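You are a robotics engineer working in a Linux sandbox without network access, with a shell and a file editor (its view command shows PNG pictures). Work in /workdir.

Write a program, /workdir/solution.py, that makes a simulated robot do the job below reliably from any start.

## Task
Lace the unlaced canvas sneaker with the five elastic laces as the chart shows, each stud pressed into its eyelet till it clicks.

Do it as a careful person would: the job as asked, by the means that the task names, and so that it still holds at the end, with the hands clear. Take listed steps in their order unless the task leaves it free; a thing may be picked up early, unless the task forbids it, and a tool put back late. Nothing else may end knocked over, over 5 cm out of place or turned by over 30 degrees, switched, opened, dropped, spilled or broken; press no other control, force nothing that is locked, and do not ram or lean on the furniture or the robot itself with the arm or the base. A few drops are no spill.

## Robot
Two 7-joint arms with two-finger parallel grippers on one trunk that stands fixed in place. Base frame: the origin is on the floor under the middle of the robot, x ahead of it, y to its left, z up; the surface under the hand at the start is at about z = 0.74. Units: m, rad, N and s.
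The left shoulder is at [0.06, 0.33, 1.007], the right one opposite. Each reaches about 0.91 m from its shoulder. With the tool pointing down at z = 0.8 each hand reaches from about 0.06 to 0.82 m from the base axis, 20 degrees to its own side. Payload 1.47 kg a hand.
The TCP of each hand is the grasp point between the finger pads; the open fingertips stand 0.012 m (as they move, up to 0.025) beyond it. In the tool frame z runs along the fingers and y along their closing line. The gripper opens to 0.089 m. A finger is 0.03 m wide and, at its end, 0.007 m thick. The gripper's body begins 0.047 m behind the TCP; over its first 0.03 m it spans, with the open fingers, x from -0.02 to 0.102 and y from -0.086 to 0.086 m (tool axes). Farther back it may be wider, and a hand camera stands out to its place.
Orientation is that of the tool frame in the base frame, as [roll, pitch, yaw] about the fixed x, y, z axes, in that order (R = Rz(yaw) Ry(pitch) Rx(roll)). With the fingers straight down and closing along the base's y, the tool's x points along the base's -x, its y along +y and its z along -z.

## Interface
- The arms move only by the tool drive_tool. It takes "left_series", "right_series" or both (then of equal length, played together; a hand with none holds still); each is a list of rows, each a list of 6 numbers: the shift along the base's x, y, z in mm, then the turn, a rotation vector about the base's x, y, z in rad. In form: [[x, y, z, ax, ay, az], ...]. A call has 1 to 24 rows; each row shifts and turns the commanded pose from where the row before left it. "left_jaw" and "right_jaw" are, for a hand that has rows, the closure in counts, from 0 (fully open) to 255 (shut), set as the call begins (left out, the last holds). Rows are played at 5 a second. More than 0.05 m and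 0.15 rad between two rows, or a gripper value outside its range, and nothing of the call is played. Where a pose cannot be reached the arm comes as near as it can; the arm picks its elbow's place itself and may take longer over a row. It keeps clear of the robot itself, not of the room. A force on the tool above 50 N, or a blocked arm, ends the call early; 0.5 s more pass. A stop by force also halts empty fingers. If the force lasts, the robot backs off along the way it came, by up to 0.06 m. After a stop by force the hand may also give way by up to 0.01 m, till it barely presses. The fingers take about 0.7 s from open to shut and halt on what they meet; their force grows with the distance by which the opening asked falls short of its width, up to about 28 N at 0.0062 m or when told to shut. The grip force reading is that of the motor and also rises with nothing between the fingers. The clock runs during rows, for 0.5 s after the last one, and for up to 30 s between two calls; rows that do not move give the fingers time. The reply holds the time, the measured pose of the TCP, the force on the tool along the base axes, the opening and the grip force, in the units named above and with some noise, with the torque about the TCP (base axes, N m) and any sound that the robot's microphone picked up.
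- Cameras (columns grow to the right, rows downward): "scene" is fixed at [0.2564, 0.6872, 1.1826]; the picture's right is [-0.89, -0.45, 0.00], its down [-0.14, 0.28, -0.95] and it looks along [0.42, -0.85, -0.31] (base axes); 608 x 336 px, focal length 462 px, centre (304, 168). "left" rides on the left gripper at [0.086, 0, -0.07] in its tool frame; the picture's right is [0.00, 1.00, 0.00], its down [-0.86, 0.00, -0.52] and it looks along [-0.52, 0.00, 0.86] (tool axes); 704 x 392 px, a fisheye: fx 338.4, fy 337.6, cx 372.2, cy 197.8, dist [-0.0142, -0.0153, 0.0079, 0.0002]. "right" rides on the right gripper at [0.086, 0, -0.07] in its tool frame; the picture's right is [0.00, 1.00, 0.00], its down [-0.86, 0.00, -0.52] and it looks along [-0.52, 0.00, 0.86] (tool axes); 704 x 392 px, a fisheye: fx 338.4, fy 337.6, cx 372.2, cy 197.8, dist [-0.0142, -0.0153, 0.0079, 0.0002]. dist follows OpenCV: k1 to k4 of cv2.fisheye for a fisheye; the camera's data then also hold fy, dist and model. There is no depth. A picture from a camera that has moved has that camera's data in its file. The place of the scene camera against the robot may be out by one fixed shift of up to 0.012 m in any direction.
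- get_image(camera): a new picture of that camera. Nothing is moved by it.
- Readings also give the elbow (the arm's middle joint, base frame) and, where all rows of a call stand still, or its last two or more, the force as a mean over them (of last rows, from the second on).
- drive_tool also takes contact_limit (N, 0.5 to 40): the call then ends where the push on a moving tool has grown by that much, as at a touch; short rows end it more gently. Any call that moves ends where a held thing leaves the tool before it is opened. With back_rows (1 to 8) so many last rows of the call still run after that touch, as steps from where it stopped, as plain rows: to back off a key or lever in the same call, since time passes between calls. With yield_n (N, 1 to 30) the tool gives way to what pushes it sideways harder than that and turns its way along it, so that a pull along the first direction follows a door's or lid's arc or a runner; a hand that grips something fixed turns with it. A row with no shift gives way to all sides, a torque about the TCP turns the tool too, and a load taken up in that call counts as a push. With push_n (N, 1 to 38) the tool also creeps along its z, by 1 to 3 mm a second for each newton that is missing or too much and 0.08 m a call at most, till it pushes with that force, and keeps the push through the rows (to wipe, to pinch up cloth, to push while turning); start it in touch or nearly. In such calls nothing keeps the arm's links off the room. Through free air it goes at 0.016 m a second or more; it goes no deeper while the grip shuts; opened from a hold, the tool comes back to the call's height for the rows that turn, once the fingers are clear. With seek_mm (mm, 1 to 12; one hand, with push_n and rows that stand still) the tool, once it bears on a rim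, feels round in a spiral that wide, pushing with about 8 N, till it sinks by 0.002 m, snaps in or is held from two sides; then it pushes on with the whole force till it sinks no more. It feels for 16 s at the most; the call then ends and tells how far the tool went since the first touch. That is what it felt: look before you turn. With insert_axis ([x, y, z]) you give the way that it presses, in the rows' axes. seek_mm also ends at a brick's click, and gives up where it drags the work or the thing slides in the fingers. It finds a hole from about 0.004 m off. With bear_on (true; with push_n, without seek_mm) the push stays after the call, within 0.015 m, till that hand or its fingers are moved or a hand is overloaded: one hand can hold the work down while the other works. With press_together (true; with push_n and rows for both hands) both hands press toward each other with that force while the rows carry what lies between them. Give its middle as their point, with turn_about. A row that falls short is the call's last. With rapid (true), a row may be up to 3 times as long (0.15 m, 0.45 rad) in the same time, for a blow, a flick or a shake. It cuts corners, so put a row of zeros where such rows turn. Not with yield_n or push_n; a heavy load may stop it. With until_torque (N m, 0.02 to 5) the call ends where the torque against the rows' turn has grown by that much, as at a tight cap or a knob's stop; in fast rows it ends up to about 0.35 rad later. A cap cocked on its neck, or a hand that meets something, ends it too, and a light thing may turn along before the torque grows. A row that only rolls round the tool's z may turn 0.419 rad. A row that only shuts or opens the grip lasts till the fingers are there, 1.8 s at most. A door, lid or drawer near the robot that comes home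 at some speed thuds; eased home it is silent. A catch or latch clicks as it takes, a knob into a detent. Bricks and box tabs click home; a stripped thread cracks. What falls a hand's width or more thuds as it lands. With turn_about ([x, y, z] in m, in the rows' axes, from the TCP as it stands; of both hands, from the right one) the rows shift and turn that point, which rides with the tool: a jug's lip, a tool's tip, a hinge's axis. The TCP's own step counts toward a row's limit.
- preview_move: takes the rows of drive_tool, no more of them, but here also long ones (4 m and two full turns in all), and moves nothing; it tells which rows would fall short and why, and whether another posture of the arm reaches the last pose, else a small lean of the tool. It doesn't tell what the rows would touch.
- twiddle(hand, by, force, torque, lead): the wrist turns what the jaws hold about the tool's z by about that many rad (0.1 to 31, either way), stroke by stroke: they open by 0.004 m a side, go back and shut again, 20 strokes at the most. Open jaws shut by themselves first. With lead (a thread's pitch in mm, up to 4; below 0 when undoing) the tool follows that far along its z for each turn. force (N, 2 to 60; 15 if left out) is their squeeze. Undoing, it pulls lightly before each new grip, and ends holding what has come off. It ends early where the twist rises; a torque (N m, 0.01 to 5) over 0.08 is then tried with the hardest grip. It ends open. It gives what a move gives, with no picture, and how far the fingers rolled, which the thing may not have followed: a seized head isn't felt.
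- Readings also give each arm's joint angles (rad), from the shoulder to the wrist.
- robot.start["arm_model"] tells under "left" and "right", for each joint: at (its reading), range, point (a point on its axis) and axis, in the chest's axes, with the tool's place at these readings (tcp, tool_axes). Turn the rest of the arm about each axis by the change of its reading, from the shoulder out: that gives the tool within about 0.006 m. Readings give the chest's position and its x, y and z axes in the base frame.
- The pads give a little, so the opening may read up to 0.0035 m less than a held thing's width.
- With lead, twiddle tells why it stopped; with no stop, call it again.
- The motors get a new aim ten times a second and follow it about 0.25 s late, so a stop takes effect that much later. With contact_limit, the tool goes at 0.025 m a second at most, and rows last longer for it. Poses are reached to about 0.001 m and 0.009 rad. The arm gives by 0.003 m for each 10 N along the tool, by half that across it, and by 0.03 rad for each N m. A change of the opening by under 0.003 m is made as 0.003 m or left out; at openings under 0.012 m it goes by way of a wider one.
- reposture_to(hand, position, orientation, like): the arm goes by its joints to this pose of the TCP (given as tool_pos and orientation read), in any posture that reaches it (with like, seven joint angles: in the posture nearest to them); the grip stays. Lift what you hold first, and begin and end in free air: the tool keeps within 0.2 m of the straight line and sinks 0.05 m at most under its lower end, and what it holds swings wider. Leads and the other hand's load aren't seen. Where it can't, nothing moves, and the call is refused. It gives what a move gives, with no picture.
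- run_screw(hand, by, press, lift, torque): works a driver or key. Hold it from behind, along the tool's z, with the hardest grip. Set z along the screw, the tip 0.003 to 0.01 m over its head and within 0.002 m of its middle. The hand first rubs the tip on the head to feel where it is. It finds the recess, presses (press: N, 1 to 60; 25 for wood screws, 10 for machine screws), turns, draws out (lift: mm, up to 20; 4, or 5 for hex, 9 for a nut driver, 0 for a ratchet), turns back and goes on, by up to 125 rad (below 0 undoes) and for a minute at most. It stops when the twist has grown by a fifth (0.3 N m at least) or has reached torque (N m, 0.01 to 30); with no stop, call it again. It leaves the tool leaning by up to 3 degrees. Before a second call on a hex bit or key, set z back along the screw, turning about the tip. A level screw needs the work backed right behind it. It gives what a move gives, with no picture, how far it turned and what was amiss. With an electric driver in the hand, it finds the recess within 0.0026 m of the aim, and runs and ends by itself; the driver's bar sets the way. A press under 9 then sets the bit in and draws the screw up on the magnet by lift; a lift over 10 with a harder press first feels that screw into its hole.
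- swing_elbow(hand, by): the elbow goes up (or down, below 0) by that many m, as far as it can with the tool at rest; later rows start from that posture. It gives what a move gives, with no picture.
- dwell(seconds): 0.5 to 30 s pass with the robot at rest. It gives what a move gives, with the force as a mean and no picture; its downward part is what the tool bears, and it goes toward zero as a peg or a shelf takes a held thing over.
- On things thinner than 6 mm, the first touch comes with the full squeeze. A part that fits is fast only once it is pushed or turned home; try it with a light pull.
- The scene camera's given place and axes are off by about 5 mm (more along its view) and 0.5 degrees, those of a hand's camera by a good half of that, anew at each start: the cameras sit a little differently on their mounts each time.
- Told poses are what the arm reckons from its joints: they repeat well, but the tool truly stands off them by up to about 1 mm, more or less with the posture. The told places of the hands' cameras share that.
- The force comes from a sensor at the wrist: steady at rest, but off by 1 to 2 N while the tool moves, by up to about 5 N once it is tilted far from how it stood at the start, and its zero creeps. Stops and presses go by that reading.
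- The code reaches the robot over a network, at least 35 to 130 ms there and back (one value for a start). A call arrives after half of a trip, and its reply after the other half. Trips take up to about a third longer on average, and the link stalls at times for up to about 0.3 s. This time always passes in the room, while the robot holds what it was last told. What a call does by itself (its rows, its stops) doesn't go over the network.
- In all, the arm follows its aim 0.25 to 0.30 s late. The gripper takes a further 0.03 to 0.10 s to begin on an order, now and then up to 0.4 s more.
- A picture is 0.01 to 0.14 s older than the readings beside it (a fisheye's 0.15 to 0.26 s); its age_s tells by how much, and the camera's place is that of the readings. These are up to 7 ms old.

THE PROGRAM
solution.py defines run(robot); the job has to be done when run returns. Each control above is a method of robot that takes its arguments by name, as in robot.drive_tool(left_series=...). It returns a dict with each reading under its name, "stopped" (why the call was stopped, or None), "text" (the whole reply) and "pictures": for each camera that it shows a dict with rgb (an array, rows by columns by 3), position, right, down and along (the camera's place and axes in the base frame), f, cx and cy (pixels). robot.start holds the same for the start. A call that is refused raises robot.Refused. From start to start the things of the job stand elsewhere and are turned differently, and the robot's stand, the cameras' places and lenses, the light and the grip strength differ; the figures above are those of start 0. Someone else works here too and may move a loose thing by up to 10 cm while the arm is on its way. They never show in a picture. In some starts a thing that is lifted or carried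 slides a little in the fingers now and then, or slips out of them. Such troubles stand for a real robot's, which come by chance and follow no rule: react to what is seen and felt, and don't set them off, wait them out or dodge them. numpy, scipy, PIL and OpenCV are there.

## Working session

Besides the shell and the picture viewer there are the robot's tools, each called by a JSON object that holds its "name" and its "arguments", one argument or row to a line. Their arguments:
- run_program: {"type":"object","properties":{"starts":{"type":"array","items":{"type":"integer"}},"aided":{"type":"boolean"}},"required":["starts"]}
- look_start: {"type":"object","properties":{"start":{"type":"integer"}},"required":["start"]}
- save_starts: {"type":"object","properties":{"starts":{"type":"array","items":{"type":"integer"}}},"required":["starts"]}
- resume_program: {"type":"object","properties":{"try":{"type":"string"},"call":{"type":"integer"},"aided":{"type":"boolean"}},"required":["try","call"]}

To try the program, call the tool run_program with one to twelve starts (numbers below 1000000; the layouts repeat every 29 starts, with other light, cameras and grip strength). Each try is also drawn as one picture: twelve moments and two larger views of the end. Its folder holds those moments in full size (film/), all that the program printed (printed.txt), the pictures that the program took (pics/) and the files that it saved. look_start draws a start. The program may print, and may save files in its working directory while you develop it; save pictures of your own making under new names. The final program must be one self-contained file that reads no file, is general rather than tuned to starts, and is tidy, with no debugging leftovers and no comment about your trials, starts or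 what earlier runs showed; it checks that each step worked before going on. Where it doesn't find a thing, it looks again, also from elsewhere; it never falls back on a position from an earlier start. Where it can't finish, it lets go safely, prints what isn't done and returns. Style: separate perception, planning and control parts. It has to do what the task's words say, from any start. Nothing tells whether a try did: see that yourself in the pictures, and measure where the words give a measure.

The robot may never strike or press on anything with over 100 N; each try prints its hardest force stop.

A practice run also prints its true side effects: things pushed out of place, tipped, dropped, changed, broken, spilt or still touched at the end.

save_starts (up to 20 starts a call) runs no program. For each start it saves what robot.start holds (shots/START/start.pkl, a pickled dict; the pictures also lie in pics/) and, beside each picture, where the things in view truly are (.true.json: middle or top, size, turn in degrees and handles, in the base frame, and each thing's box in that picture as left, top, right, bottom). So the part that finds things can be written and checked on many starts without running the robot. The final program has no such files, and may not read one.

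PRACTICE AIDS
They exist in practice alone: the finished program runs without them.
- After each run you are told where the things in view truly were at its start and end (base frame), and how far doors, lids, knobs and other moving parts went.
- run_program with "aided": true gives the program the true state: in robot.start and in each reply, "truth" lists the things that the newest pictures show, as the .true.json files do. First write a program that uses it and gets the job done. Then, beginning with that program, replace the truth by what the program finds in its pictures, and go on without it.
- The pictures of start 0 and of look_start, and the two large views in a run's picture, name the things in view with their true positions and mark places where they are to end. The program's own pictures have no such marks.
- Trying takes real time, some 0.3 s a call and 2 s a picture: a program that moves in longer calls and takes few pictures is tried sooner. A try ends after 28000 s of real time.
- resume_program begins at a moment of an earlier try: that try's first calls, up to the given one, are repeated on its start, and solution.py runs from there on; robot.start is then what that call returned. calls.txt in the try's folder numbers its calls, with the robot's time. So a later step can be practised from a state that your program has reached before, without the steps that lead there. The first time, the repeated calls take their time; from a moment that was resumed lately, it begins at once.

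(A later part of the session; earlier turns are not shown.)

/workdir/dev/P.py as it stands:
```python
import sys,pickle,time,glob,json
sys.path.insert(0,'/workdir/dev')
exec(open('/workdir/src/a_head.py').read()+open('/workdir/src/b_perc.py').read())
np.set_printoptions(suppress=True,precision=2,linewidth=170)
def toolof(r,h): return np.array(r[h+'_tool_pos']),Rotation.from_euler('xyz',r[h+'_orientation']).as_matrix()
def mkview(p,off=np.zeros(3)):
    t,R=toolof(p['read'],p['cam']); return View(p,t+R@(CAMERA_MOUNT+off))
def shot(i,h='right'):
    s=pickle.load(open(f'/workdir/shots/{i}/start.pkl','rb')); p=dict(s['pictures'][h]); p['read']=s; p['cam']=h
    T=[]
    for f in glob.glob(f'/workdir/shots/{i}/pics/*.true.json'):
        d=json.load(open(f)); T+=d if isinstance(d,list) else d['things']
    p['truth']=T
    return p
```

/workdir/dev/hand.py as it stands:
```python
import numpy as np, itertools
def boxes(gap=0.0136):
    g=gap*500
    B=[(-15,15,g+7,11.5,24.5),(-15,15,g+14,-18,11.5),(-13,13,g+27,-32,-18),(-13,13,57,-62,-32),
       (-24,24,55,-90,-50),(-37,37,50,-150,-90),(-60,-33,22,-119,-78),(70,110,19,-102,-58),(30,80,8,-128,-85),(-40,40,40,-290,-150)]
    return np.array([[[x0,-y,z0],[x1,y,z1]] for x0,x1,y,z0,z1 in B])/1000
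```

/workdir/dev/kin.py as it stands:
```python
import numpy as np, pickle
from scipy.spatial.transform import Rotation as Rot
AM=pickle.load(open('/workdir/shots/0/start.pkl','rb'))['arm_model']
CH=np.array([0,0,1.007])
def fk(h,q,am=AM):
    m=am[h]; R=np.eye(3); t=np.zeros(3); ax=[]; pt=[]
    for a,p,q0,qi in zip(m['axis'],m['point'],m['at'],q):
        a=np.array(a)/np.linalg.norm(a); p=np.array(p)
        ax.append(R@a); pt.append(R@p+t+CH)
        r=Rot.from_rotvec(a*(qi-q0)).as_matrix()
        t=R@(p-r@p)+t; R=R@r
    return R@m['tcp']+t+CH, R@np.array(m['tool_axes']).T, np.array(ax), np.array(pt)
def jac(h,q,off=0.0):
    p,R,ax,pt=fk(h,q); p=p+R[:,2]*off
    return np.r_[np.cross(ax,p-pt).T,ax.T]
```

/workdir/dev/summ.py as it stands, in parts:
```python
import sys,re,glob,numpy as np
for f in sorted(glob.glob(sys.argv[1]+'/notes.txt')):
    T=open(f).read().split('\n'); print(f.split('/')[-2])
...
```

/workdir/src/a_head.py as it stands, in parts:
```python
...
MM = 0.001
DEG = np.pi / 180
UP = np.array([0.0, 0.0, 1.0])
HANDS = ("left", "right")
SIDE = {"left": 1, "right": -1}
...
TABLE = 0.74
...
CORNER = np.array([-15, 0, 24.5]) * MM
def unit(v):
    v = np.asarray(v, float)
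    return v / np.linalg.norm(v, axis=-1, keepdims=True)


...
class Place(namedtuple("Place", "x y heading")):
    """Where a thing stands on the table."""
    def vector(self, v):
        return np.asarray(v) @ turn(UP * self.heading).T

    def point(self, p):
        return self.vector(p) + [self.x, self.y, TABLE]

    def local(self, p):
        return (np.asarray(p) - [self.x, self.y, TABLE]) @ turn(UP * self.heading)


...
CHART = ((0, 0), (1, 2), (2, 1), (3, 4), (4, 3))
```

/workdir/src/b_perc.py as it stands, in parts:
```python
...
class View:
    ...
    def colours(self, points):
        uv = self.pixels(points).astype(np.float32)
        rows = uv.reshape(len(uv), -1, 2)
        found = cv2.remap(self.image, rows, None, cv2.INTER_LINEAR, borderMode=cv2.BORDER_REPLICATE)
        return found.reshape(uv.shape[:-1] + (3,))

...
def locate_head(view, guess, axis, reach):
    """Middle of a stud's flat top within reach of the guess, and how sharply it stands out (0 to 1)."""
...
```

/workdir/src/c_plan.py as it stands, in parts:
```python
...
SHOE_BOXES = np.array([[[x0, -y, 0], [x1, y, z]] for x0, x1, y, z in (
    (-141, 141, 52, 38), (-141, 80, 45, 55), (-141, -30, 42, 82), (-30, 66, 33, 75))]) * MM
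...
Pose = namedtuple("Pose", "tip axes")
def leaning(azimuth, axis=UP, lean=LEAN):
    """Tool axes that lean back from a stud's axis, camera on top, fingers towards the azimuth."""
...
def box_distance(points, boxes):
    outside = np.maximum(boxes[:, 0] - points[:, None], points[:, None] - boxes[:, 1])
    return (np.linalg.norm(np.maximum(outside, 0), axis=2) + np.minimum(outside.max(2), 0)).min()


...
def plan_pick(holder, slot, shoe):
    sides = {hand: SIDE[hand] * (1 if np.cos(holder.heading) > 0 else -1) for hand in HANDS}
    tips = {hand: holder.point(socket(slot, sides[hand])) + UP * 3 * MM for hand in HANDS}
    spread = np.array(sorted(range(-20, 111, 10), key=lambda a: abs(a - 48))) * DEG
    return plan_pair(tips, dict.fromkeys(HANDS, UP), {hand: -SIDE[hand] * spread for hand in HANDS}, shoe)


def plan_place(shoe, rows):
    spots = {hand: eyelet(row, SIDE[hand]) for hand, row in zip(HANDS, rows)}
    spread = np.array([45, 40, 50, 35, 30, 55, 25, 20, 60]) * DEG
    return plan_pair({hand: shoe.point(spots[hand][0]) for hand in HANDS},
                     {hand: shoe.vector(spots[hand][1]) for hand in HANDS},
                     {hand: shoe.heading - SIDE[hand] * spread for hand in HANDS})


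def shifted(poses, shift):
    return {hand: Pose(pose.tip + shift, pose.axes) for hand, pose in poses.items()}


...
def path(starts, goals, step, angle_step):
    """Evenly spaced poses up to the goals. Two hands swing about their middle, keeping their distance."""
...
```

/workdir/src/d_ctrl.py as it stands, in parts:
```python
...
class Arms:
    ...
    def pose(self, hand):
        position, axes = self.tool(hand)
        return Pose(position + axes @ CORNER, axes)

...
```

View /workdir/dev/z.png

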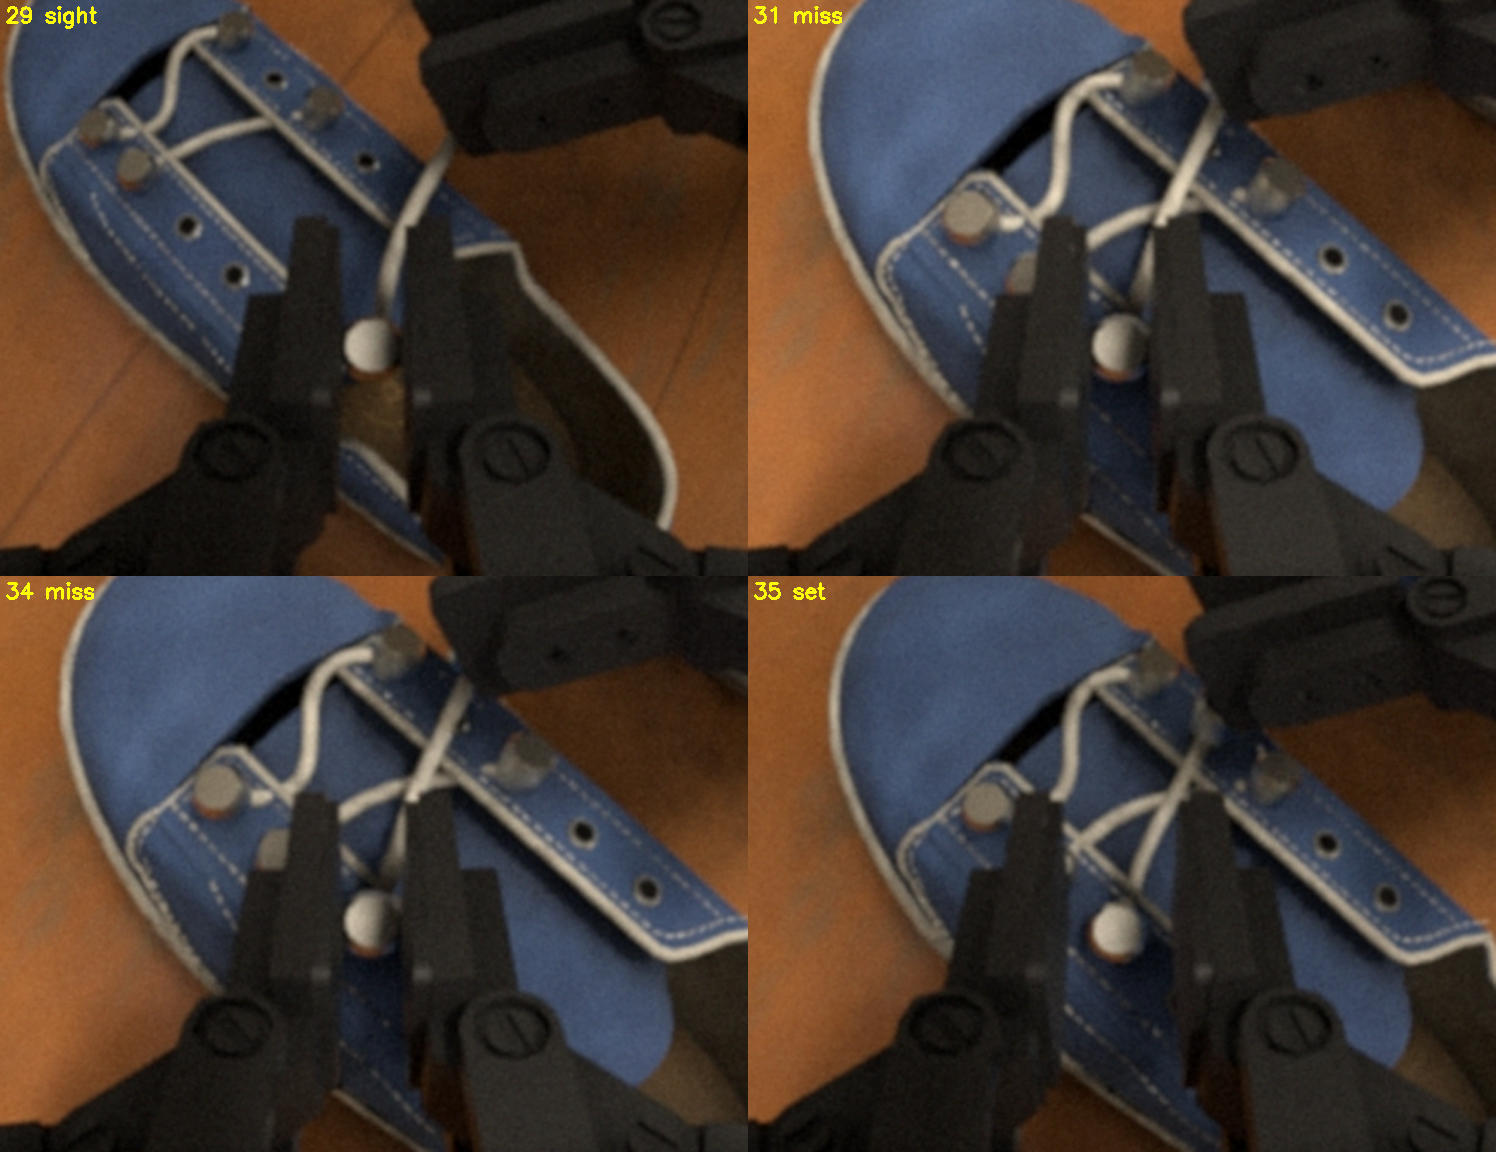

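```bash
cd /workdir && cat dev/study.py | head -40; cat dev/t3.py; ls shots | wc -l
```

```text
import sys; sys.path.insert(0,'/workdir/dev')
import numpy as np, itertools
from scipy.spatial.transform import Rotation as Rot
from hand import boxes
D=np.pi/180
def unit(v): v=np.asarray(v,float); return v/np.linalg.norm(v)
def Rz(a): return Rot.from_rotvec([0,0,a]).as_matrix()
def work(psi, lam, n=(0, 0, 1.)):
    n = unit(n); u = np.array([np.cos(psi), np.sin(psi), 0]); u = unit(u-n*(u@n))
    z = -np.cos(lam)*n+np.sin(lam)*u; x = np.sin(lam)*n+np.cos(lam)*u
    return np.c_[x, np.cross(z, x), z]
CORNER=np.array([-0.015,0,0.0245])
B=boxes(0.018)-CORNER
def pts(B,step=0.02):
    P=[]
    for lo,hi in B:
        ax=[np.linspace(l,h,max(2,int(np.ceil((h-l)/step))+1)) for l,h in zip(lo,hi)]
        G=np.array(list(itertools.product(*ax)))
        k=((np.abs(G-lo)<1e-9)|(np.abs(G-hi)<1e-9)).sum(1)
        P.append(G[k>=2])
    return np.vstack(P)
HP=pts(B); HB=pts(B[2:])
def dist(P,B):
    d=np.maximum(B[None,:,0]-P[:,None],P[:,None]-B[None,:,1])
    return (np.linalg.norm(np.maximum(d,0),axis=2)+np.minimum(d.max(2),0)).min()
def hh(pa,Ra,pb,Rb):
    return min(dist((HP@Ra.T+pa-pb)@Rb,B),dist((HP@Rb.T+pb-pa)@Ra,B))
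SHOE=np.array([[[-141,-52,0],[141,52,38]],[[-141,-45,0],[80,45,55]],[[-141,-42,0],[-30,42,82]],[[-30,-33,0],[66,33,75]]])/1000
def hs(p,R,c,a,P=HP): return dist((P@R.T+p-c)@Rz(a),SHOE)
SH={'left':np.array([0.06,0.33,1.007]),'right':np.array([0.06,-0.33,1.007])}
def reach(h,p,R):
    q=p-R@CORNER-0.247*R[:,2]-SH[h]; a=q@R[:,2]; b=np.sqrt(q@q-a*a)
    return np.hypot(a,b-0.076)
def eyelet(c,a,row,side):
    return c+Rz(a)@[0.0592-0.01927*row,side*0.0252,0.0576+0.00307*row], Rz(a)@unit([np.tan(9*D),side*np.tan(8*D),1])
if __name__=='__main__':
    print(len(HP))
    for lam in (45,48,52,55,60):
        print('lam',lam)
        for spread in (70,80,90,100,110,120,140,160):
from P import *
L=pickle.load(open('/workdir/runs/017_start57/log.pkl','rb'))
off={'left':np.array([-0.79,3.56,-0.41])*MM,'right':np.array([0.89,-0.73,-4.16])*MM}
V=[mkview(p,off[p['cam']]) for p in L]
f=lambda r:'(%.3f %.3f %.0f) %.2f'%(r[0].x,r[0].y,r[0].heading/DEG,r[1])
for i,p in enumerate(L):
    if p['tag'] not in('hover','down','sight','set','miss'): continue
    v=V[i]; t,R=toolof(p['read'],p['cam']); tip=t+R@CORNER
    ax=R@[np.sin(55*DEG),0,-np.cos(55*DEG)]; y=R[:,1]; u=np.cross(y,ax); u*=np.sign(u@R[:,2])
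    h={'hover':-15,'down':7,'sight':7,'set':-9,'miss':7}[p['tag']]*MM
    if p['tag'] in('hover','down'): g=np.r_[tip[:2],0.766]; ax=UP
    else: g=tip+ax*h
    c,s=locate_head(v,g,ax,5*MM); print(i,p['tag'],p['cam'],np.array([(c-g)@u,(c-g)@y])/MM,(c/MM).round(1),'%.2f'%s)
t=time.time()
print(f(find_shoe(V[2:4],[])),f(find_holder(V[2:4],range(5))),time.time()-t)
fl=[]
for k,i in enumerate((9,19,30)):
    print(f(find_shoe(V[i:i+2],fl)),f(find_holder(V[i:i+2],range(k+1,5)))); fl+=[(CHART[k][0],1),(CHART[k][1],-1)]
for i in (36,37,38): print(f(find_holder(V[i:i+1],[3,4])),f(find_shoe(V[i:i+1],fl)))
29
```

```bash
cd /workdir && cat > dev/lay.py <<'EOF'
from P import *
def layouts():
    out=[]
    for i in range(29):
        T=shot(i)['truth']
        sh=[t for t in T if t['name']=='unlaced canvas sneaker'][0]; ho=[t for t in T if t['name']=='lace holder'][0]
        g=lambda t:Place(*t.get('centre',t.get('middle'))[:2],((t['yaw']+90+90)%180-90)*DEG)
        out.append((g(sh),g(ho)))
    return out
if __name__=='__main__':
    Ls=layouts(); pickle.dump([(tuple(a),tuple(b)) for a,b in Ls],open('/workdir/dev/lay.pkl','wb'))
    for i,(a,b) in enumerate(Ls): print(i,'%.3f %.3f %4.0f | %.3f %.3f %4.0f'%(a.x,a.y,a.heading/DEG,b.x,b.y,b.heading/DEG))
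EOF
cd dev && python3 lay.py
```

```text
Traceback (most recent call last):
  File "/workdir/dev/lay.py", line 11, in <module>
    Ls=layouts(); pickle.dump([(tuple(a),tuple(b)) for a,b in Ls],open('/workdir/dev/lay.pkl','wb'))
  File "/workdir/dev/lay.py", line 6, in layouts
    sh=[t for t in T if t['name']=='unlaced canvas sneaker'][0]; ho=[t for t in T if t['name']=='lace holder'][0]
                                                                    ~~~~~~~~~~~~~~~~~~~~~~~~~~~~~~~~~~~~~~~~~~^^^
IndexError: list index out of range
```

```bash
cd /workdir/dev && cat > lay.py <<'EOF'
from P import *
def layouts():
    out=[]
    for i in range(29):
        T=shot(i)['truth']; c=lambda t:t.get('centre',t.get('middle'))
        sh=[t for t in T if t['name']=='unlaced canvas sneaker']; ho=[t for t in T if t['name']=='lace holder']
        g=lambda t:Place(*c(t)[:2],((t['yaw']+90+90)%180-90)*DEG)
        if not ho:
            st={tuple(c(t)):t for t in T if t['name']=='lace stud'}
            print(i,'no holder; studs',len(st))
            if len(st)<10: continue
            h=g(list(st.values())[0]); m=np.mean(list(st),0)[:2]+6*MM*np.array([np.cos(h.heading),np.sin(h.heading)]); ho=Place(*m,h.heading)
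        else: ho=g(ho[0])
        out.append((g(sh[0]),ho))
    return out
if __name__=='__main__':
    Ls=layouts(); pickle.dump([(tuple(a),tuple(b)) for a,b in Ls],open('/workdir/dev/lay.pkl','wb'))
    print('; '.join('%d: %.2f %.2f %.0f|%.2f %.2f %.0f'%(i,a.x,a.y,a.heading/DEG,b.x,b.y,b.heading/DEG) for i,(a,b) in enumerate(Ls)))
EOF
python3 lay.py
```

```text
0 no holder; studs 10
1 no holder; studs 10Traceback (most recent call last):
  File "/workdir/dev/lay.py", line 17, in <module>
    Ls=layouts(); pickle.dump([(tuple(a),tuple(b)) for a,b in Ls],open('/workdir/dev/lay.pkl','wb'))
  File "/workdir/dev/lay.py", line 14, in layouts
    out.append((g(sh[0]),ho))
                  ~~^^^
IndexError: list index out of range
```

```bash
cd /workdir/dev && cat > post.py <<'EOF'
from P import *
exec(open('/workdir/src/c_plan.py').read())
from kin import AM,CH
LIM=np.array(AM['left']['range'])
def rot(a,t):
    K=np.array([[0,-a[2],a[1]],[a[2],0,-a[0]],[-a[1],a[0],0]]); return np.eye(3)+np.sin(t)*K+(1-np.cos(t))*K@K
PRE={h:(unit(AM[h]['axis']),np.array(AM[h]['point']),np.array(AM[h]['at']),np.array(AM[h]['tcp']),np.array(AM[h]['tool_axes']).T) for h in HANDS}
def fk(h,q):
    A,Pt,at,tcp,TA=PRE[h]; R=np.eye(3); t=CH*1.0; ax=[]; pt=[]
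    for a,p,d in zip(A,Pt,q-at):
        ax.append(R@a); pt.append(R@p+t); r=rot(a,d); t=R@(p-r@p)+t; R=R@r
    return R@tcp+t,R@TA,np.array(ax),np.array(pt)
def rv(M): return 0.5*np.array([M[2,1]-M[1,2],M[0,2]-M[2,0],M[1,0]-M[0,1]])
def step(h,q,pose,n=6,like=None):
    p=pose.tip-pose.axes@CORNER
    for _ in range(n):
        p0,R0,ax,pt=fk(h,q); e=np.r_[p-p0,0.3*rv(pose.axes@R0.T)]
        J=np.r_[np.cross(ax,p0-pt).T,0.3*ax.T]
        if np.linalg.norm(e)<2e-4 and like is None: break
        Ji=J.T@np.linalg.inv(J@J.T+1e-4*np.eye(6)); d=Ji@e
        if like is not None: d+=0.3*(np.eye(7)-np.linalg.pinv(J)@J)@(like-q)
        q=np.clip(q+d*min(1,0.4/np.abs(d).max()),*LIM.T)
    return q,np.linalg.norm(e),np.linalg.svd(J,compute_uv=False)[-1]
def sample(rng,nudge=0):
    while True:
        s=Place(rng.uniform(.63,.71),rng.uniform(-.15,-.045),rng.uniform(-27,18)*DEG); h=Place(rng.uniform(.55,.72),rng.uniform(.02,.12),rng.uniform(-34,34)*DEG)
        if nudge:
            a=rng.uniform(0,6.283); d=rng.uniform(.04,nudge)*np.array([np.cos(a),np.sin(a)])
            if rng.random()<.5: s=Place(s.x+d[0],s.y+d[1],s.heading)
            else: h=Place(h.x+d[0],h.y+d[1],h.heading)
        c=h.point(np.array([[x,y,0] for x in (-.095,0,.095) for y in (-.05,.05)]))
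        if box_distance(s.local(c),SHOE_BOXES[:1])>0.035: return s,h
def at_height(poses, height): return shifted(poses, UP * (TABLE + height - min(pose.tip[2] for pose in poses.values())))
def cases(n,nudge=0,seed=0):
    rng=np.random.default_rng(seed); out=[]
    for i in range(n):
        s,h=sample(rng,nudge); k=(0,1,2,3,4,0,4)[i%7]
        g,r1=plan_pick(h,k,s); pl,r2=plan_place(s,CHART[k])
        out.append(dict(s=s,h=h,k=k,g=g,pl=pl,r=(r1,r2),way=[at_height(g,.125),g,at_height(g,.125),at_height(shifted(pl,s.vector([-.055,0,0])),.125),pl]))
    return out
def sim(h,q,start,way):
    worst=[0,9,9]; Q=[]; cur=start
    for goal in way:
        for p in path({h:cur},{h:goal[h]},0.03,0.12):
            q,e,sv=step(h,q,p[h]); worst=[max(worst[0],e),min(worst[1],sv),min(worst[2],np.minimum(q-LIM[:,0],LIM[:,1]-q)[[0,1,2,4,5,6]].min())]
        cur=goal[h]; Q.append(q)
    return np.array(Q),worst
if __name__=='__main__':
    C=cases(70); pickle.dump([{k:(tuple(v) if k in 'sh' else [{h:tuple(p) for h,p in w.items()} for w in v] if k=='way' else v) for k,v in c.items() if k not in('g','pl')} for c in C],open('cases.pkl','wb'))
    az=lambda p:np.degrees(np.arctan2(p.axes[1,2],p.axes[0,2]))
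    print(np.array([[az(c['g']['left']),az(c['g']['right']),az(c['pl']['left']),az(c['pl']['right']),*np.array(c['r'])/MM] for c in C]).round().T.astype(int))
EOF
time python3 post.py
```

```text
[[ -60  -80  -70  -70  -90  -70  -70  -50  -80  -80  -60  -40  -70  -80  -70  -70  -50  -60  -60  -80 -100  -70  -70  -40  -50  -80  -60  -70  -40  -50  -60  -80  -80
   -70  -80  -50  -70  -70  -90  -50  -40  -50  -50  -50  -50  -80  -40  -50  -80  -50  -70  -50  -50  -90  -40  -50  -80  -80  -50  -50  -50  -80  -40  -40 -100  -50
   -90  -70  -40  -50]
 [  50   40   10   40    0   40   40   60   40   20   40   50   20   10   30   50   60   50   40   20   10   30   20   50   40    0   50   20   80   60   40   40   40
    40   10   50   20   20    0   50   70   40   60   70   50   20   60   70   20   60   50   60   30   20   60   40   40   40   60   50   30   40   80   80    0   60
    30   50   70   50]
 [ -69  -48  -79  -36  -74  -51  -46  -29  -75  -67  -56  -42  -41  -74  -27  -37  -39  -41  -48  -35  -44  -27  -42  -63  -54  -73  -57  -39  -27  -79  -66  -37  -45
   -49  -50  -63  -57  -52  -77  -72  -61  -35  -48  -51  -56  -63  -39  -49  -50  -52  -49  -41  -58  -45  -67  -77  -66  -47  -60  -36  -58  -42  -57  -27  -68  -39
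   -61  -63  -26  -42]
 [  28   59   28   71   33   47   61   68   32   39   51   65   57   33   71   70   68   66   58   62   62   71   65   44   53   34   40   68   70   28   41   70   61
    48   57   34   50   55   30   35   36   71   49   56   50   44   68   49   57   45   57   66   49   62   30   29   32   60   47   71   49   56   50   70   39   68
    46   44   71   65]
 [  12   12    5   12   10   11   12   12   12   12   10    9   10    9   12   12   12   11   11   12   12   12   11    9    9    8   12    9   12   12   12   12   12
    12   10   12   10   10   10   12   12   10   12   12   12   12   10   12   12   11   12   12    9   12   10    8   11   11   11   12    8   12   12   12   11   10
    11   11   12   10]
 [  12   12   12   12   12   12   12   12   12   12   12   12   12   12   12   12   12   12   12   12   12   12   12   12   12   12   12   12   12   12   12   12   12
    12   12   12   12   12   12   12   12   12   12   12   12   12   12   12   12   12   12   12   12   12   12   12   12   12   12   12   12   12   12   12   12   12
    12   12   12   12]]
real	0m2.248s
user	0m2.341s
sys	0m0.060s
```

```bash
cd /workdir/dev && cat > post2.py <<'EOF'
from post import *
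def solutions(h,pose,n=400,seed=0):
    rng=np.random.default_rng(seed); S=[]
    for _ in range(n):
        q=rng.uniform(*LIM.T); q[1]=abs(q[1])*0.7; q[0]*=0.5
        q,e,sv=step(h,q,pose,60)
        p,R,ax,pt=fk(h,q)
        if e<1e-3 and q[1]>0 and abs(q[0])<1.7 and pt[3][2]>0.97 and np.trace(R@pose.axes.T)>2.99 and all(np.abs(q-s).max()>0.3 for s in S): S.append(q)
    return sorted(S,key=lambda q:q[6])
if __name__=='__main__':
    C=cases(42)
    for h,y in (('right',-0.11),('left',0.12)):
        ready=Pose(np.array([0.60,y,TABLE+0.19]),leaning(-SIDE[h]*15*DEG,lean=38*DEG))
        for q0 in solutions(h,ready,250):
            R=[sim(h,q0,ready,c['way']) for c in C]
            Q=np.array([r[0] for r in R]); W=np.array([r[1] for r in R])
            print(h[0],q0,'elb',fk(h,q0)[3][3],'err %.3f sv %.3f lim %.2f j4 %.2f j6pl %.2f j6pick %.2f'%(W[:,0].max(),W[:,1].min(),W[:,2].min(),Q[:,:,3].min(),Q[:,-1,5].min(),Q[:,1,5].min()))
EOF
time python3 post2.py
```

```text
r [ 0.76  0.35 -0.41  1.66 -3.05 -0.5  -3.05] elb [ 0.18 -0.24  1.27] err 0.346 sv 0.000 lim 0.00 j4 0.08 j6pl -1.66 j6pick -0.80
r [ 0.62  0.34 -0.21  1.66  3.05 -0.5  -2.9 ] elb [ 0.19 -0.25  1.27] err 0.259 sv 0.000 lim 0.00 j4 0.47 j6pl -1.26 j6pick -0.77
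r [ 0.2   0.34  0.38  1.69  2.58 -0.54 -2.49] elb [ 0.2  -0.28  1.27] err 0.259 sv 0.003 lim 0.00 j4 0.53 j6pl -1.26 j6pick -0.83
r [-0.32  0.54  1.13  1.78  1.97 -0.74 -2.04] elb [ 0.24 -0.34  1.25] err 0.259 sv 0.002 lim 0.00 j4 0.37 j6pl -1.26 j6pick -1.09
r [-0.41  1.34  1.82  1.8   1.25 -1.48 -1.99] elb [ 0.34 -0.4   1.09] err 1.408 sv 0.000 lim 0.00 j4 -0.05 j6pl -1.66 j6pick -1.50
r [-0.47  0.88  1.51  1.82  1.61 -1.06 -1.91] elb [ 0.29 -0.39  1.19] err 0.259 sv 0.001 lim 0.00 j4 0.44 j6pl -1.26 j6pick -1.28
r [ 1.63  0.21 -1.2   2.28  0.39  0.15 -0.13] elb [ 0.1  -0.25  1.29] err 0.002 sv 0.006 lim 0.21 j4 0.95 j6pl -0.81 j6pick -0.88
r [ 1.37  0.12 -0.98  2.29 -0.01  0.13  0.18] elb [ 0.12 -0.27  1.29] err 0.046 sv 0.002 lim 0.47 j4 0.46 j6pl -1.19 j6pick -0.86
r [ 1.03  0.09 -0.65  2.29 -0.22  0.13  0.34] elb [ 0.12 -0.29  1.3 ] err 0.041 sv 0.001 lim 0.42 j4 0.46 j6pl -1.23 j6pick -0.85
r [ 0.41  0.07 -0.04  2.27 -0.41  0.15  0.49] elb [ 0.13 -0.3   1.3 ] err 0.060 sv 0.001 lim 0.00 j4 0.46 j6pl -1.31 j6pick -0.96
r [-0.01  0.08  0.37  2.26 -0.52  0.16  0.57] elb [ 0.13 -0.31  1.3 ] err 0.062 sv 0.004 lim 0.00 j4 0.27 j6pl -1.21 j6pick -1.00
r [-0.39  0.1   0.74  2.25 -0.64  0.18  0.66] elb [ 0.14 -0.32  1.29] err 0.078 sv 0.003 lim 0.00 j4 0.30 j6pl -1.15 j6pick -0.97
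r [-0.72  0.17  1.08  2.23 -0.83  0.24  0.8 ] elb [ 0.15 -0.34  1.29] err 0.076 sv 0.004 lim 0.00 j4 0.32 j6pl -1.20 j6pick -0.16
r [-0.82  1.71  1.96  2.19 -2.04  1.62  0.97] elb [ 0.3  -0.51  0.99] err 0.004 sv 0.063 lim 0.00 j4 0.94 j6pl 0.71 j6pick 0.61
r [-1.    0.52  1.47  2.17 -1.32  0.54  1.08] elb [ 0.19 -0.43  1.26] err 0.064 sv 0.002 lim 0.27 j4 0.37 j6pl -1.22 j6pick 0.02
r [-0.93  1.32  1.8   2.16 -1.81  1.27  1.08] elb [ 0.27 -0.53  1.09] err 0.000 sv 0.057 lim 0.19 j4 0.91 j6pl 0.33 j6pick 0.48
r [-0.99  1.02  1.68  2.15 -1.65  0.99  1.12] elb [ 0.24 -0.51  1.17] err 0.000 sv 0.012 lim 0.31 j4 0.90 j6pl -0.07 j6pick 0.32
r [ 1.35  0.96 -1.61  1.82 -1.67 -0.99  2.26] elb [ 0.16 -0.11  1.18] err 1.166 sv 0.002 lim 0.00 j4 -0.05 j6pl -1.66 j6pick -1.45
r [ 1.3   1.29 -1.82  1.81 -1.41 -1.29  2.27] elb [ 0.18 -0.08  1.1 ] err 1.166 sv 0.001 lim 0.00 j4 -0.05 j6pl -1.66 j6pick -1.63
r [ 1.17  1.6  -2.06  1.78 -1.15 -1.59  2.39] elb [ 0.22 -0.08  1.02] err 0.230 sv 0.002 lim 0.00 j4 0.33 j6pl -1.59 j6pick -1.63
r [ 1.09  0.45 -0.93  1.7  -2.53 -0.55  2.78] elb [ 0.17 -0.21  1.26] err 0.229 sv 0.002 lim 0.00 j4 0.27 j6pl -1.42 j6pick -0.82
r [ 0.9   0.38 -0.62  1.67 -2.85 -0.51  3.05] elb [ 0.18 -0.23  1.26] err 0.229 sv 0.001 lim 0.00 j4 0.27 j6pl -1.42 j6pick -0.82
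l [ 0.58  0.32 -0.19  1.68  3.05 -0.49 -2.92] elb [0.18 0.26 1.27] err 0.325 sv 0.000 lim 0.00 j4 0.22 j6pl -1.22 j6pick -1.63
l [ 0.21  0.33  0.32  1.7   2.65 -0.52 -2.56] elb [0.19 0.28 1.27] err 0.325 sv 0.000 lim 0.00 j4 0.22 j6pl -1.22 j6pick -1.63
l [-0.34  0.5   1.1   1.8   2.03 -0.7  -2.08] elb [0.23 0.34 1.25] err 0.325 sv 0.001 lim 0.00 j4 0.21 j6pl -1.22 j6pick -1.63
l [-0.41  1.45  1.91  1.81  1.17 -1.58 -2.05] elb [0.34 0.4  1.06] err 0.324 sv 0.001 lim 0.00 j4 0.20 j6pl -1.22 j6pick -1.63
l [-0.5   0.87  1.52  1.84  1.61 -1.05 -1.92] elb [0.28 0.39 1.19] err 0.325 sv 0.000 lim 0.00 j4 0.22 j6pl -1.22 j6pick -1.63
l [ 1.66  0.21 -1.24  2.29  0.43  0.14 -0.18] elb [0.1  0.25 1.29] err 0.158 sv 0.005 lim 0.00 j4 0.95 j6pl -0.88 j6pick -0.96
l [ 1.44  0.12 -1.06  2.31  0.04  0.12  0.11] elb [0.11 0.28 1.3 ] err 0.026 sv 0.006 lim 0.08 j4 0.95 j6pl -0.28 j6pick -1.22
l [ 1.05  0.07 -0.69  2.3  -0.19  0.13  0.3 ] elb [0.12 0.29 1.3 ] err 0.002 sv 0.007 lim 0.00 j4 0.95 j6pl -0.41 j6pick -1.17
l [ 0.66  0.06 -0.31  2.3  -0.31  0.13  0.39] elb [0.12 0.3  1.3 ] err 0.005 sv 0.007 lim 0.00 j4 0.92 j6pl -0.80 j6pick -1.11
l [ 0.28  0.06  0.07  2.29 -0.39  0.14  0.45] elb [0.13 0.31 1.3 ] err 0.007 sv 0.008 lim 0.00 j4 0.99 j6pl -0.91 j6pick -1.06
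l [-0.05  0.07  0.39  2.28 -0.47  0.15  0.51] elb [0.13 0.31 1.3 ] err 0.001 sv 0.002 lim 0.00 j4 0.52 j6pl -0.71 j6pick -1.03
l [-0.39  0.08  0.73  2.27 -0.57  0.17  0.59] elb [0.13 0.32 1.3 ] err 0.013 sv 0.009 lim 0.47 j4 0.34 j6pl -0.84 j6pick -1.01
l [-0.72  0.14  1.05  2.25 -0.74  0.2   0.71] elb [0.14 0.34 1.29] err 0.027 sv 0.007 lim 0.10 j4 0.63 j6pl -0.72 j6pick -1.02
l [-0.84  1.72  1.97  2.21 -2.04  1.62  0.96] elb [0.29 0.52 0.98] err 0.013 sv 0.064 lim 0.00 j4 0.95 j6pl 0.68 j6pick 0.71
l [-1.04  0.5   1.48  2.18 -1.3   0.51  1.05] elb [0.18 0.43 1.26] err 0.108 sv 0.001 lim 0.16 j4 0.33 j6pl -1.05 j6pick -0.08
l [-0.96  1.34  1.81  2.18 -1.81  1.27  1.06] elb [0.26 0.53 1.09] err 0.000 sv 0.064 lim 0.06 j4 0.96 j6pl 0.58 j6pick 0.54
l [-1.03  0.98  1.68  2.17 -1.62  0.94  1.11] elb [0.23 0.51 1.17] err 0.000 sv 0.053 lim 0.21 j4 0.97 j6pl 0.35 j6pick 0.26
l [ 1.35  0.96 -1.62  1.84 -1.66 -0.99  2.23] elb [0.16 0.11 1.18] err 0.627 sv 0.000 lim 0.00 j4 -0.05 j6pl -1.65 j6pick -1.62
l [ 1.19  1.56 -2.02  1.81 -1.19 -1.56  2.34] elb [0.21 0.08 1.03] err 0.635 sv 0.000 lim 0.00 j4 -0.05 j6pl -1.66 j6pick -1.66
l [ 1.07  0.43 -0.92  1.72 -2.52 -0.54  2.75] elb [0.17 0.22 1.26] err 0.626 sv 0.000 lim 0.00 j4 -0.05 j6pl -1.65 j6pick -1.60
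l [ 0.85  0.36 -0.58  1.68 -2.87 -0.5   3.05] elb [0.18 0.24 1.27] err 0.625 sv 0.000 lim 0.00 j4 -0.05 j6pl -1.65 j6pick -1.59
real	0m36.247s
user	0m36.167s
sys	0m0.100s
```

```bash
cd /workdir/dev && cat > post3.py <<'EOF'
from post import *
CS={'plain':cases(70),'nudged':cases(70,0.10,1)}
for h,y in (('right',-0.11),('left',0.12)):
    ready=Pose(np.array([0.60,y,TABLE+0.19]),leaning(-SIDE[h]*15*DEG,lean=38*DEG))
    for like in ([-0.99,1.02,1.68,2.15,-1.65,0.99,1.12],[-0.96,1.2,1.75,2.16,-1.75,1.15,1.1],[-0.93,1.32,1.8,2.16,-1.81,1.27,1.08],[-0.9,1.5,1.88,2.17,-1.9,1.45,1.03]):
        q0=step(h,np.array(like),ready,30,np.array(like))[0]; q0=step(h,q0,ready)[0]
        for n,C in CS.items():
            R=[sim(h,q0,ready,c['way']) for c in C]
            Q=np.array([r[0] for r in R]); W=np.array([r[1] for r in R])
            E=np.array([fk(h,q)[3][3] for q in Q.reshape(-1,7)])
            ok=np.array([min(c['r'])>0 for c in C])
            print(h[0],n[0],'%.2f'%q0[5],'bad',(W[ok,0]>0.002).sum(),'of',ok.sum(),'sv %.3f'%W[ok,1].min(),Q[ok].min((0,1)),Q[ok].max((0,1)),'elb y %.2f z %.2f'%(np.abs(E[:,1]).max(),E[:,2].min()))
EOF
time python3 post3.py
```

```text
r p 0.99 bad 0 of 70 sv 0.012 [-1.41  0.89  0.96  0.9  -2.66 -0.1  -0.72] [ 0.    1.83  1.62  2.42 -0.89  1.31  2.03] elb y 0.61 z 0.93
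r n 0.99 bad 0 of 69 sv 0.024 [-1.5   0.61  0.36  0.87 -2.69 -0.68 -1.19] [ 0.02  1.84  1.76  2.65 -0.97  1.3   2.06] elb y 0.62 z 0.93
r p 1.16 bad 0 of 70 sv 0.045 [-1.42  1.13  1.18  0.91 -2.67  0.19 -0.7 ] [-0.04  1.9   1.69  2.45 -0.96  1.42  1.96] elb y 0.61 z 0.91
r n 1.16 bad 0 of 69 sv 0.039 [-1.49  1.11  1.18  0.88 -2.7   0.13 -1.18] [-0.02  1.89  1.83  2.67 -1.05  1.42  1.98] elb y 0.62 z 0.92
r p 1.27 bad 0 of 70 sv 0.057 [-1.42  1.24  1.25  0.91 -2.68  0.33 -0.69] [-0.04  1.95  1.74  2.46 -1.04  1.51  1.9 ] elb y 0.61 z 0.90
r n 1.27 bad 0 of 69 sv 0.056 [-1.5   1.23  1.26  0.88 -2.71  0.29 -1.17] [-0.02  1.96  1.89  2.68 -1.11  1.51  1.92] elb y 0.62 z 0.89
r p 1.44 bad 0 of 70 sv 0.060 [-1.42  1.41  1.26  0.92 -2.71  0.52 -0.68] [-0.04  2.03  1.84  2.49 -1.19  1.62  1.8 ] elb y 0.60 z 0.87
r n 1.44 bad 0 of 69 sv 0.058 [-1.49  1.4   1.32  0.89 -2.74  0.49 -1.15] [-0.02  2.06  1.99  2.71 -1.21  1.63  1.82] elb y 0.61 z 0.87
l p 0.98 bad 0 of 70 sv 0.056 [-1.51  1.24  1.14  0.97 -2.74  0.3  -1.32] [-0.12  1.87  1.76  2.61 -0.87  1.31  1.52] elb y 0.61 z 0.92
l n 0.98 bad 0 of 69 sv 0.034 [-1.58  1.27  1.14  0.63 -2.58  0.29 -1.47] [ 0.12  1.87  1.77  2.58 -0.81  1.49  1.6 ] elb y 0.62 z 0.92
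l p 1.15 bad 0 of 70 sv 0.064 [-1.55  1.42  1.15  0.96 -2.71  0.43 -1.3 ] [-0.12  1.94  1.83  2.64 -0.94  1.34  1.43] elb y 0.62 z 0.90
l n 1.15 bad 0 of 69 sv 0.035 [-1.6   1.45  1.14  0.64 -2.55  0.43 -1.45] [ 0.12  1.95  1.84  2.61 -0.87  1.52  1.51] elb y 0.62 z 0.90
l p 1.26 bad 0 of 70 sv 0.064 [-1.57  1.55  1.16  0.96 -2.69  0.52 -1.28] [-0.11  1.99  1.89  2.66 -0.99  1.38  1.36] elb y 0.62 z 0.89
l n 1.26 bad 0 of 69 sv 0.036 [-1.62  1.58  1.14  0.65 -2.58  0.53 -1.44] [ 0.13  2.01  1.9   2.63 -0.92  1.55  1.44] elb y 0.62 z 0.88
l p 1.43 bad 8 of 70 sv 0.064 [-1.64  1.76  1.16  0.95 -2.67  0.64 -1.26] [-0.1   2.06  1.98  2.68 -1.08  1.43  1.25] elb y 0.61 z 0.86
l n 1.43 bad 10 of 69 sv 0.037 [-1.68  1.74  1.13  0.66 -2.66  0.63 -1.42] [ 0.13  2.06  2.    2.65 -1.01  1.59  1.34] elb y 0.61 z 0.86
real	0m22.599s
user	0m22.551s
sys	0m0.084s
```

View /workdir/runs/018_start43/film.png

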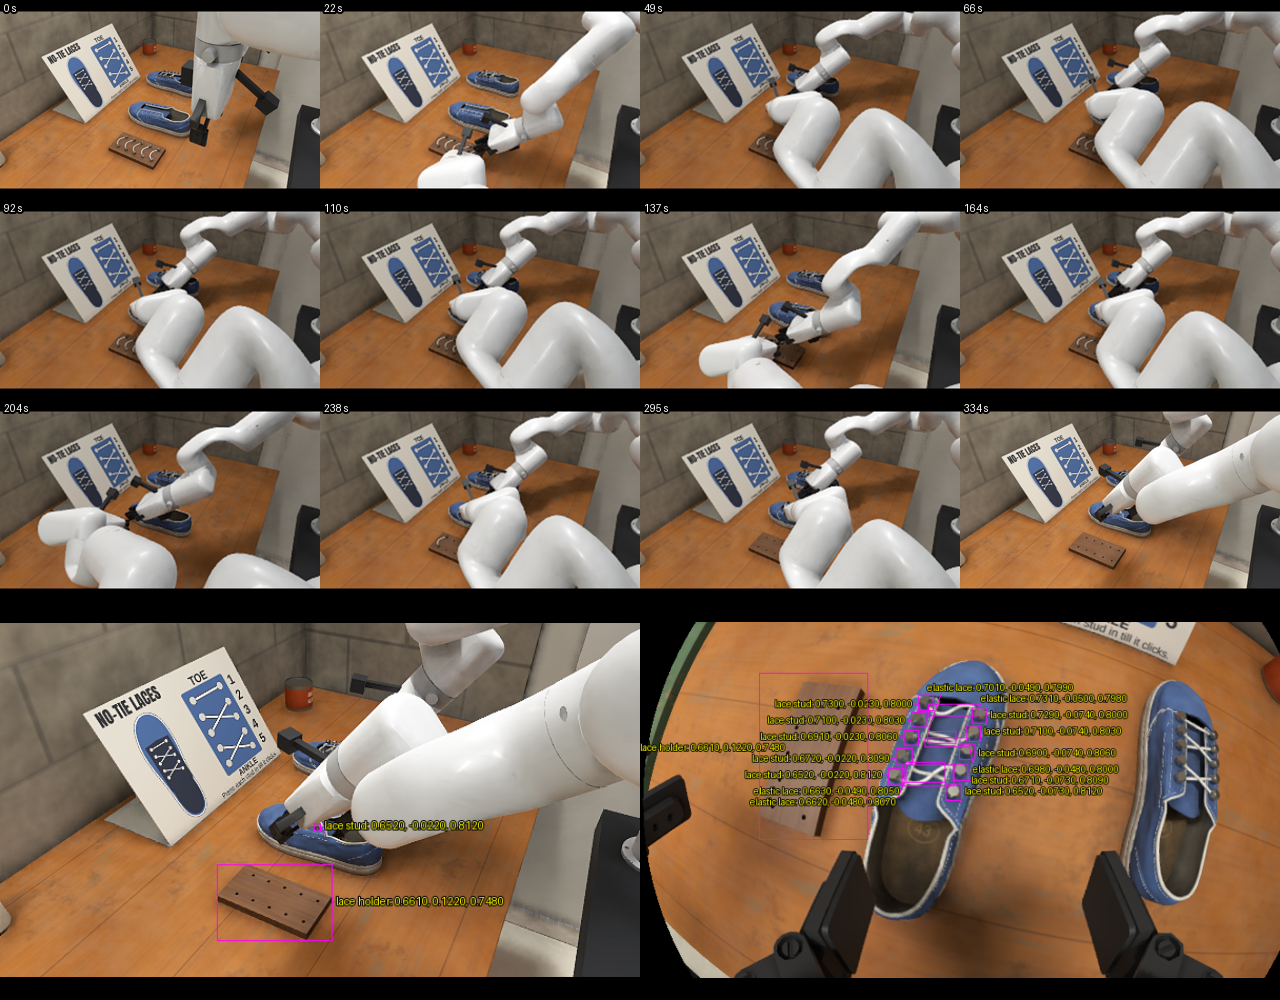

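```bash
cd /workdir/dev && cat > ds.py <<'EOF'
from P import *
import re
def load(run):
    L=pickle.load(open(run+'/log.pkl','rb')); T=open(run+'/notes.txt').read()
    off={h:np.array(v.split(),float)*MM for h,v in re.findall(r'offset (\w+) \[(.*?)\]',T)}
    for p in L:
        if p['cam'] in off: p['view']=mkview(p,off[p['cam']]); t,R=toolof(p['read'],p['cam']); p['tip']=t+R@CORNER; p['R']=R; p['ax']=R@[np.sin(55*DEG),0,-np.cos(55*DEG)]; p['u']=R@[np.cos(55*DEG),0,np.sin(55*DEG)]
    return L
def guess(p):
    if p['tag'] in('hover','down'): return np.r_[p['tip'][:2],0.766],UP
    return p['tip']+p['ax']*{'sight':7,'set':-9}[p['tag']]*MM,p['ax']
def patch(p,g,ax,half=9,px=6):
    s=np.arange(-half,half,1/px)*MM; X,Y=np.meshgrid(s,s); y=p['R'][:,1]; u=np.cross(y,ax); u*=np.sign(u@p['R'][:,2])
    return np.ascontiguousarray(p['view'].colours(g+X[...,None]*y-Y[...,None]*u).clip(0,255).astype(np.uint8)[:,:,::-1]),y,u
EOF
cat > t4.py <<'EOF'
from ds import *
rows=[]
for r in (29,32,47,42):
    L=load('/workdir/runs/018_start%d'%r)
    for tag in ('sight','set'):
        row=[]
        for p in L:
            if p['tag']!=tag: continue
            g,ax=guess(p); im,y,u=patch(p,g,ax,10,7); c,s=locate_head(p['view'],g,ax,3*MM)
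            for a in range(0,360,30): cv2.circle(im,(int(70+7*((c-g)@y/MM+4.65*np.cos(a*DEG))),int(70-7*((c-g)@u/MM+4.65*np.sin(a*DEG)))),1,(0,255,0),-1)
            cv2.putText(im,'%.2f'%s,(2,12),0,0.45,(0,255,255),1); row.append(im)
        rows.append(np.hstack(row[:10]))
cv2.imwrite('z.png',np.vstack(rows))
EOF
python3 t4.py
```

```text
(no output)
```

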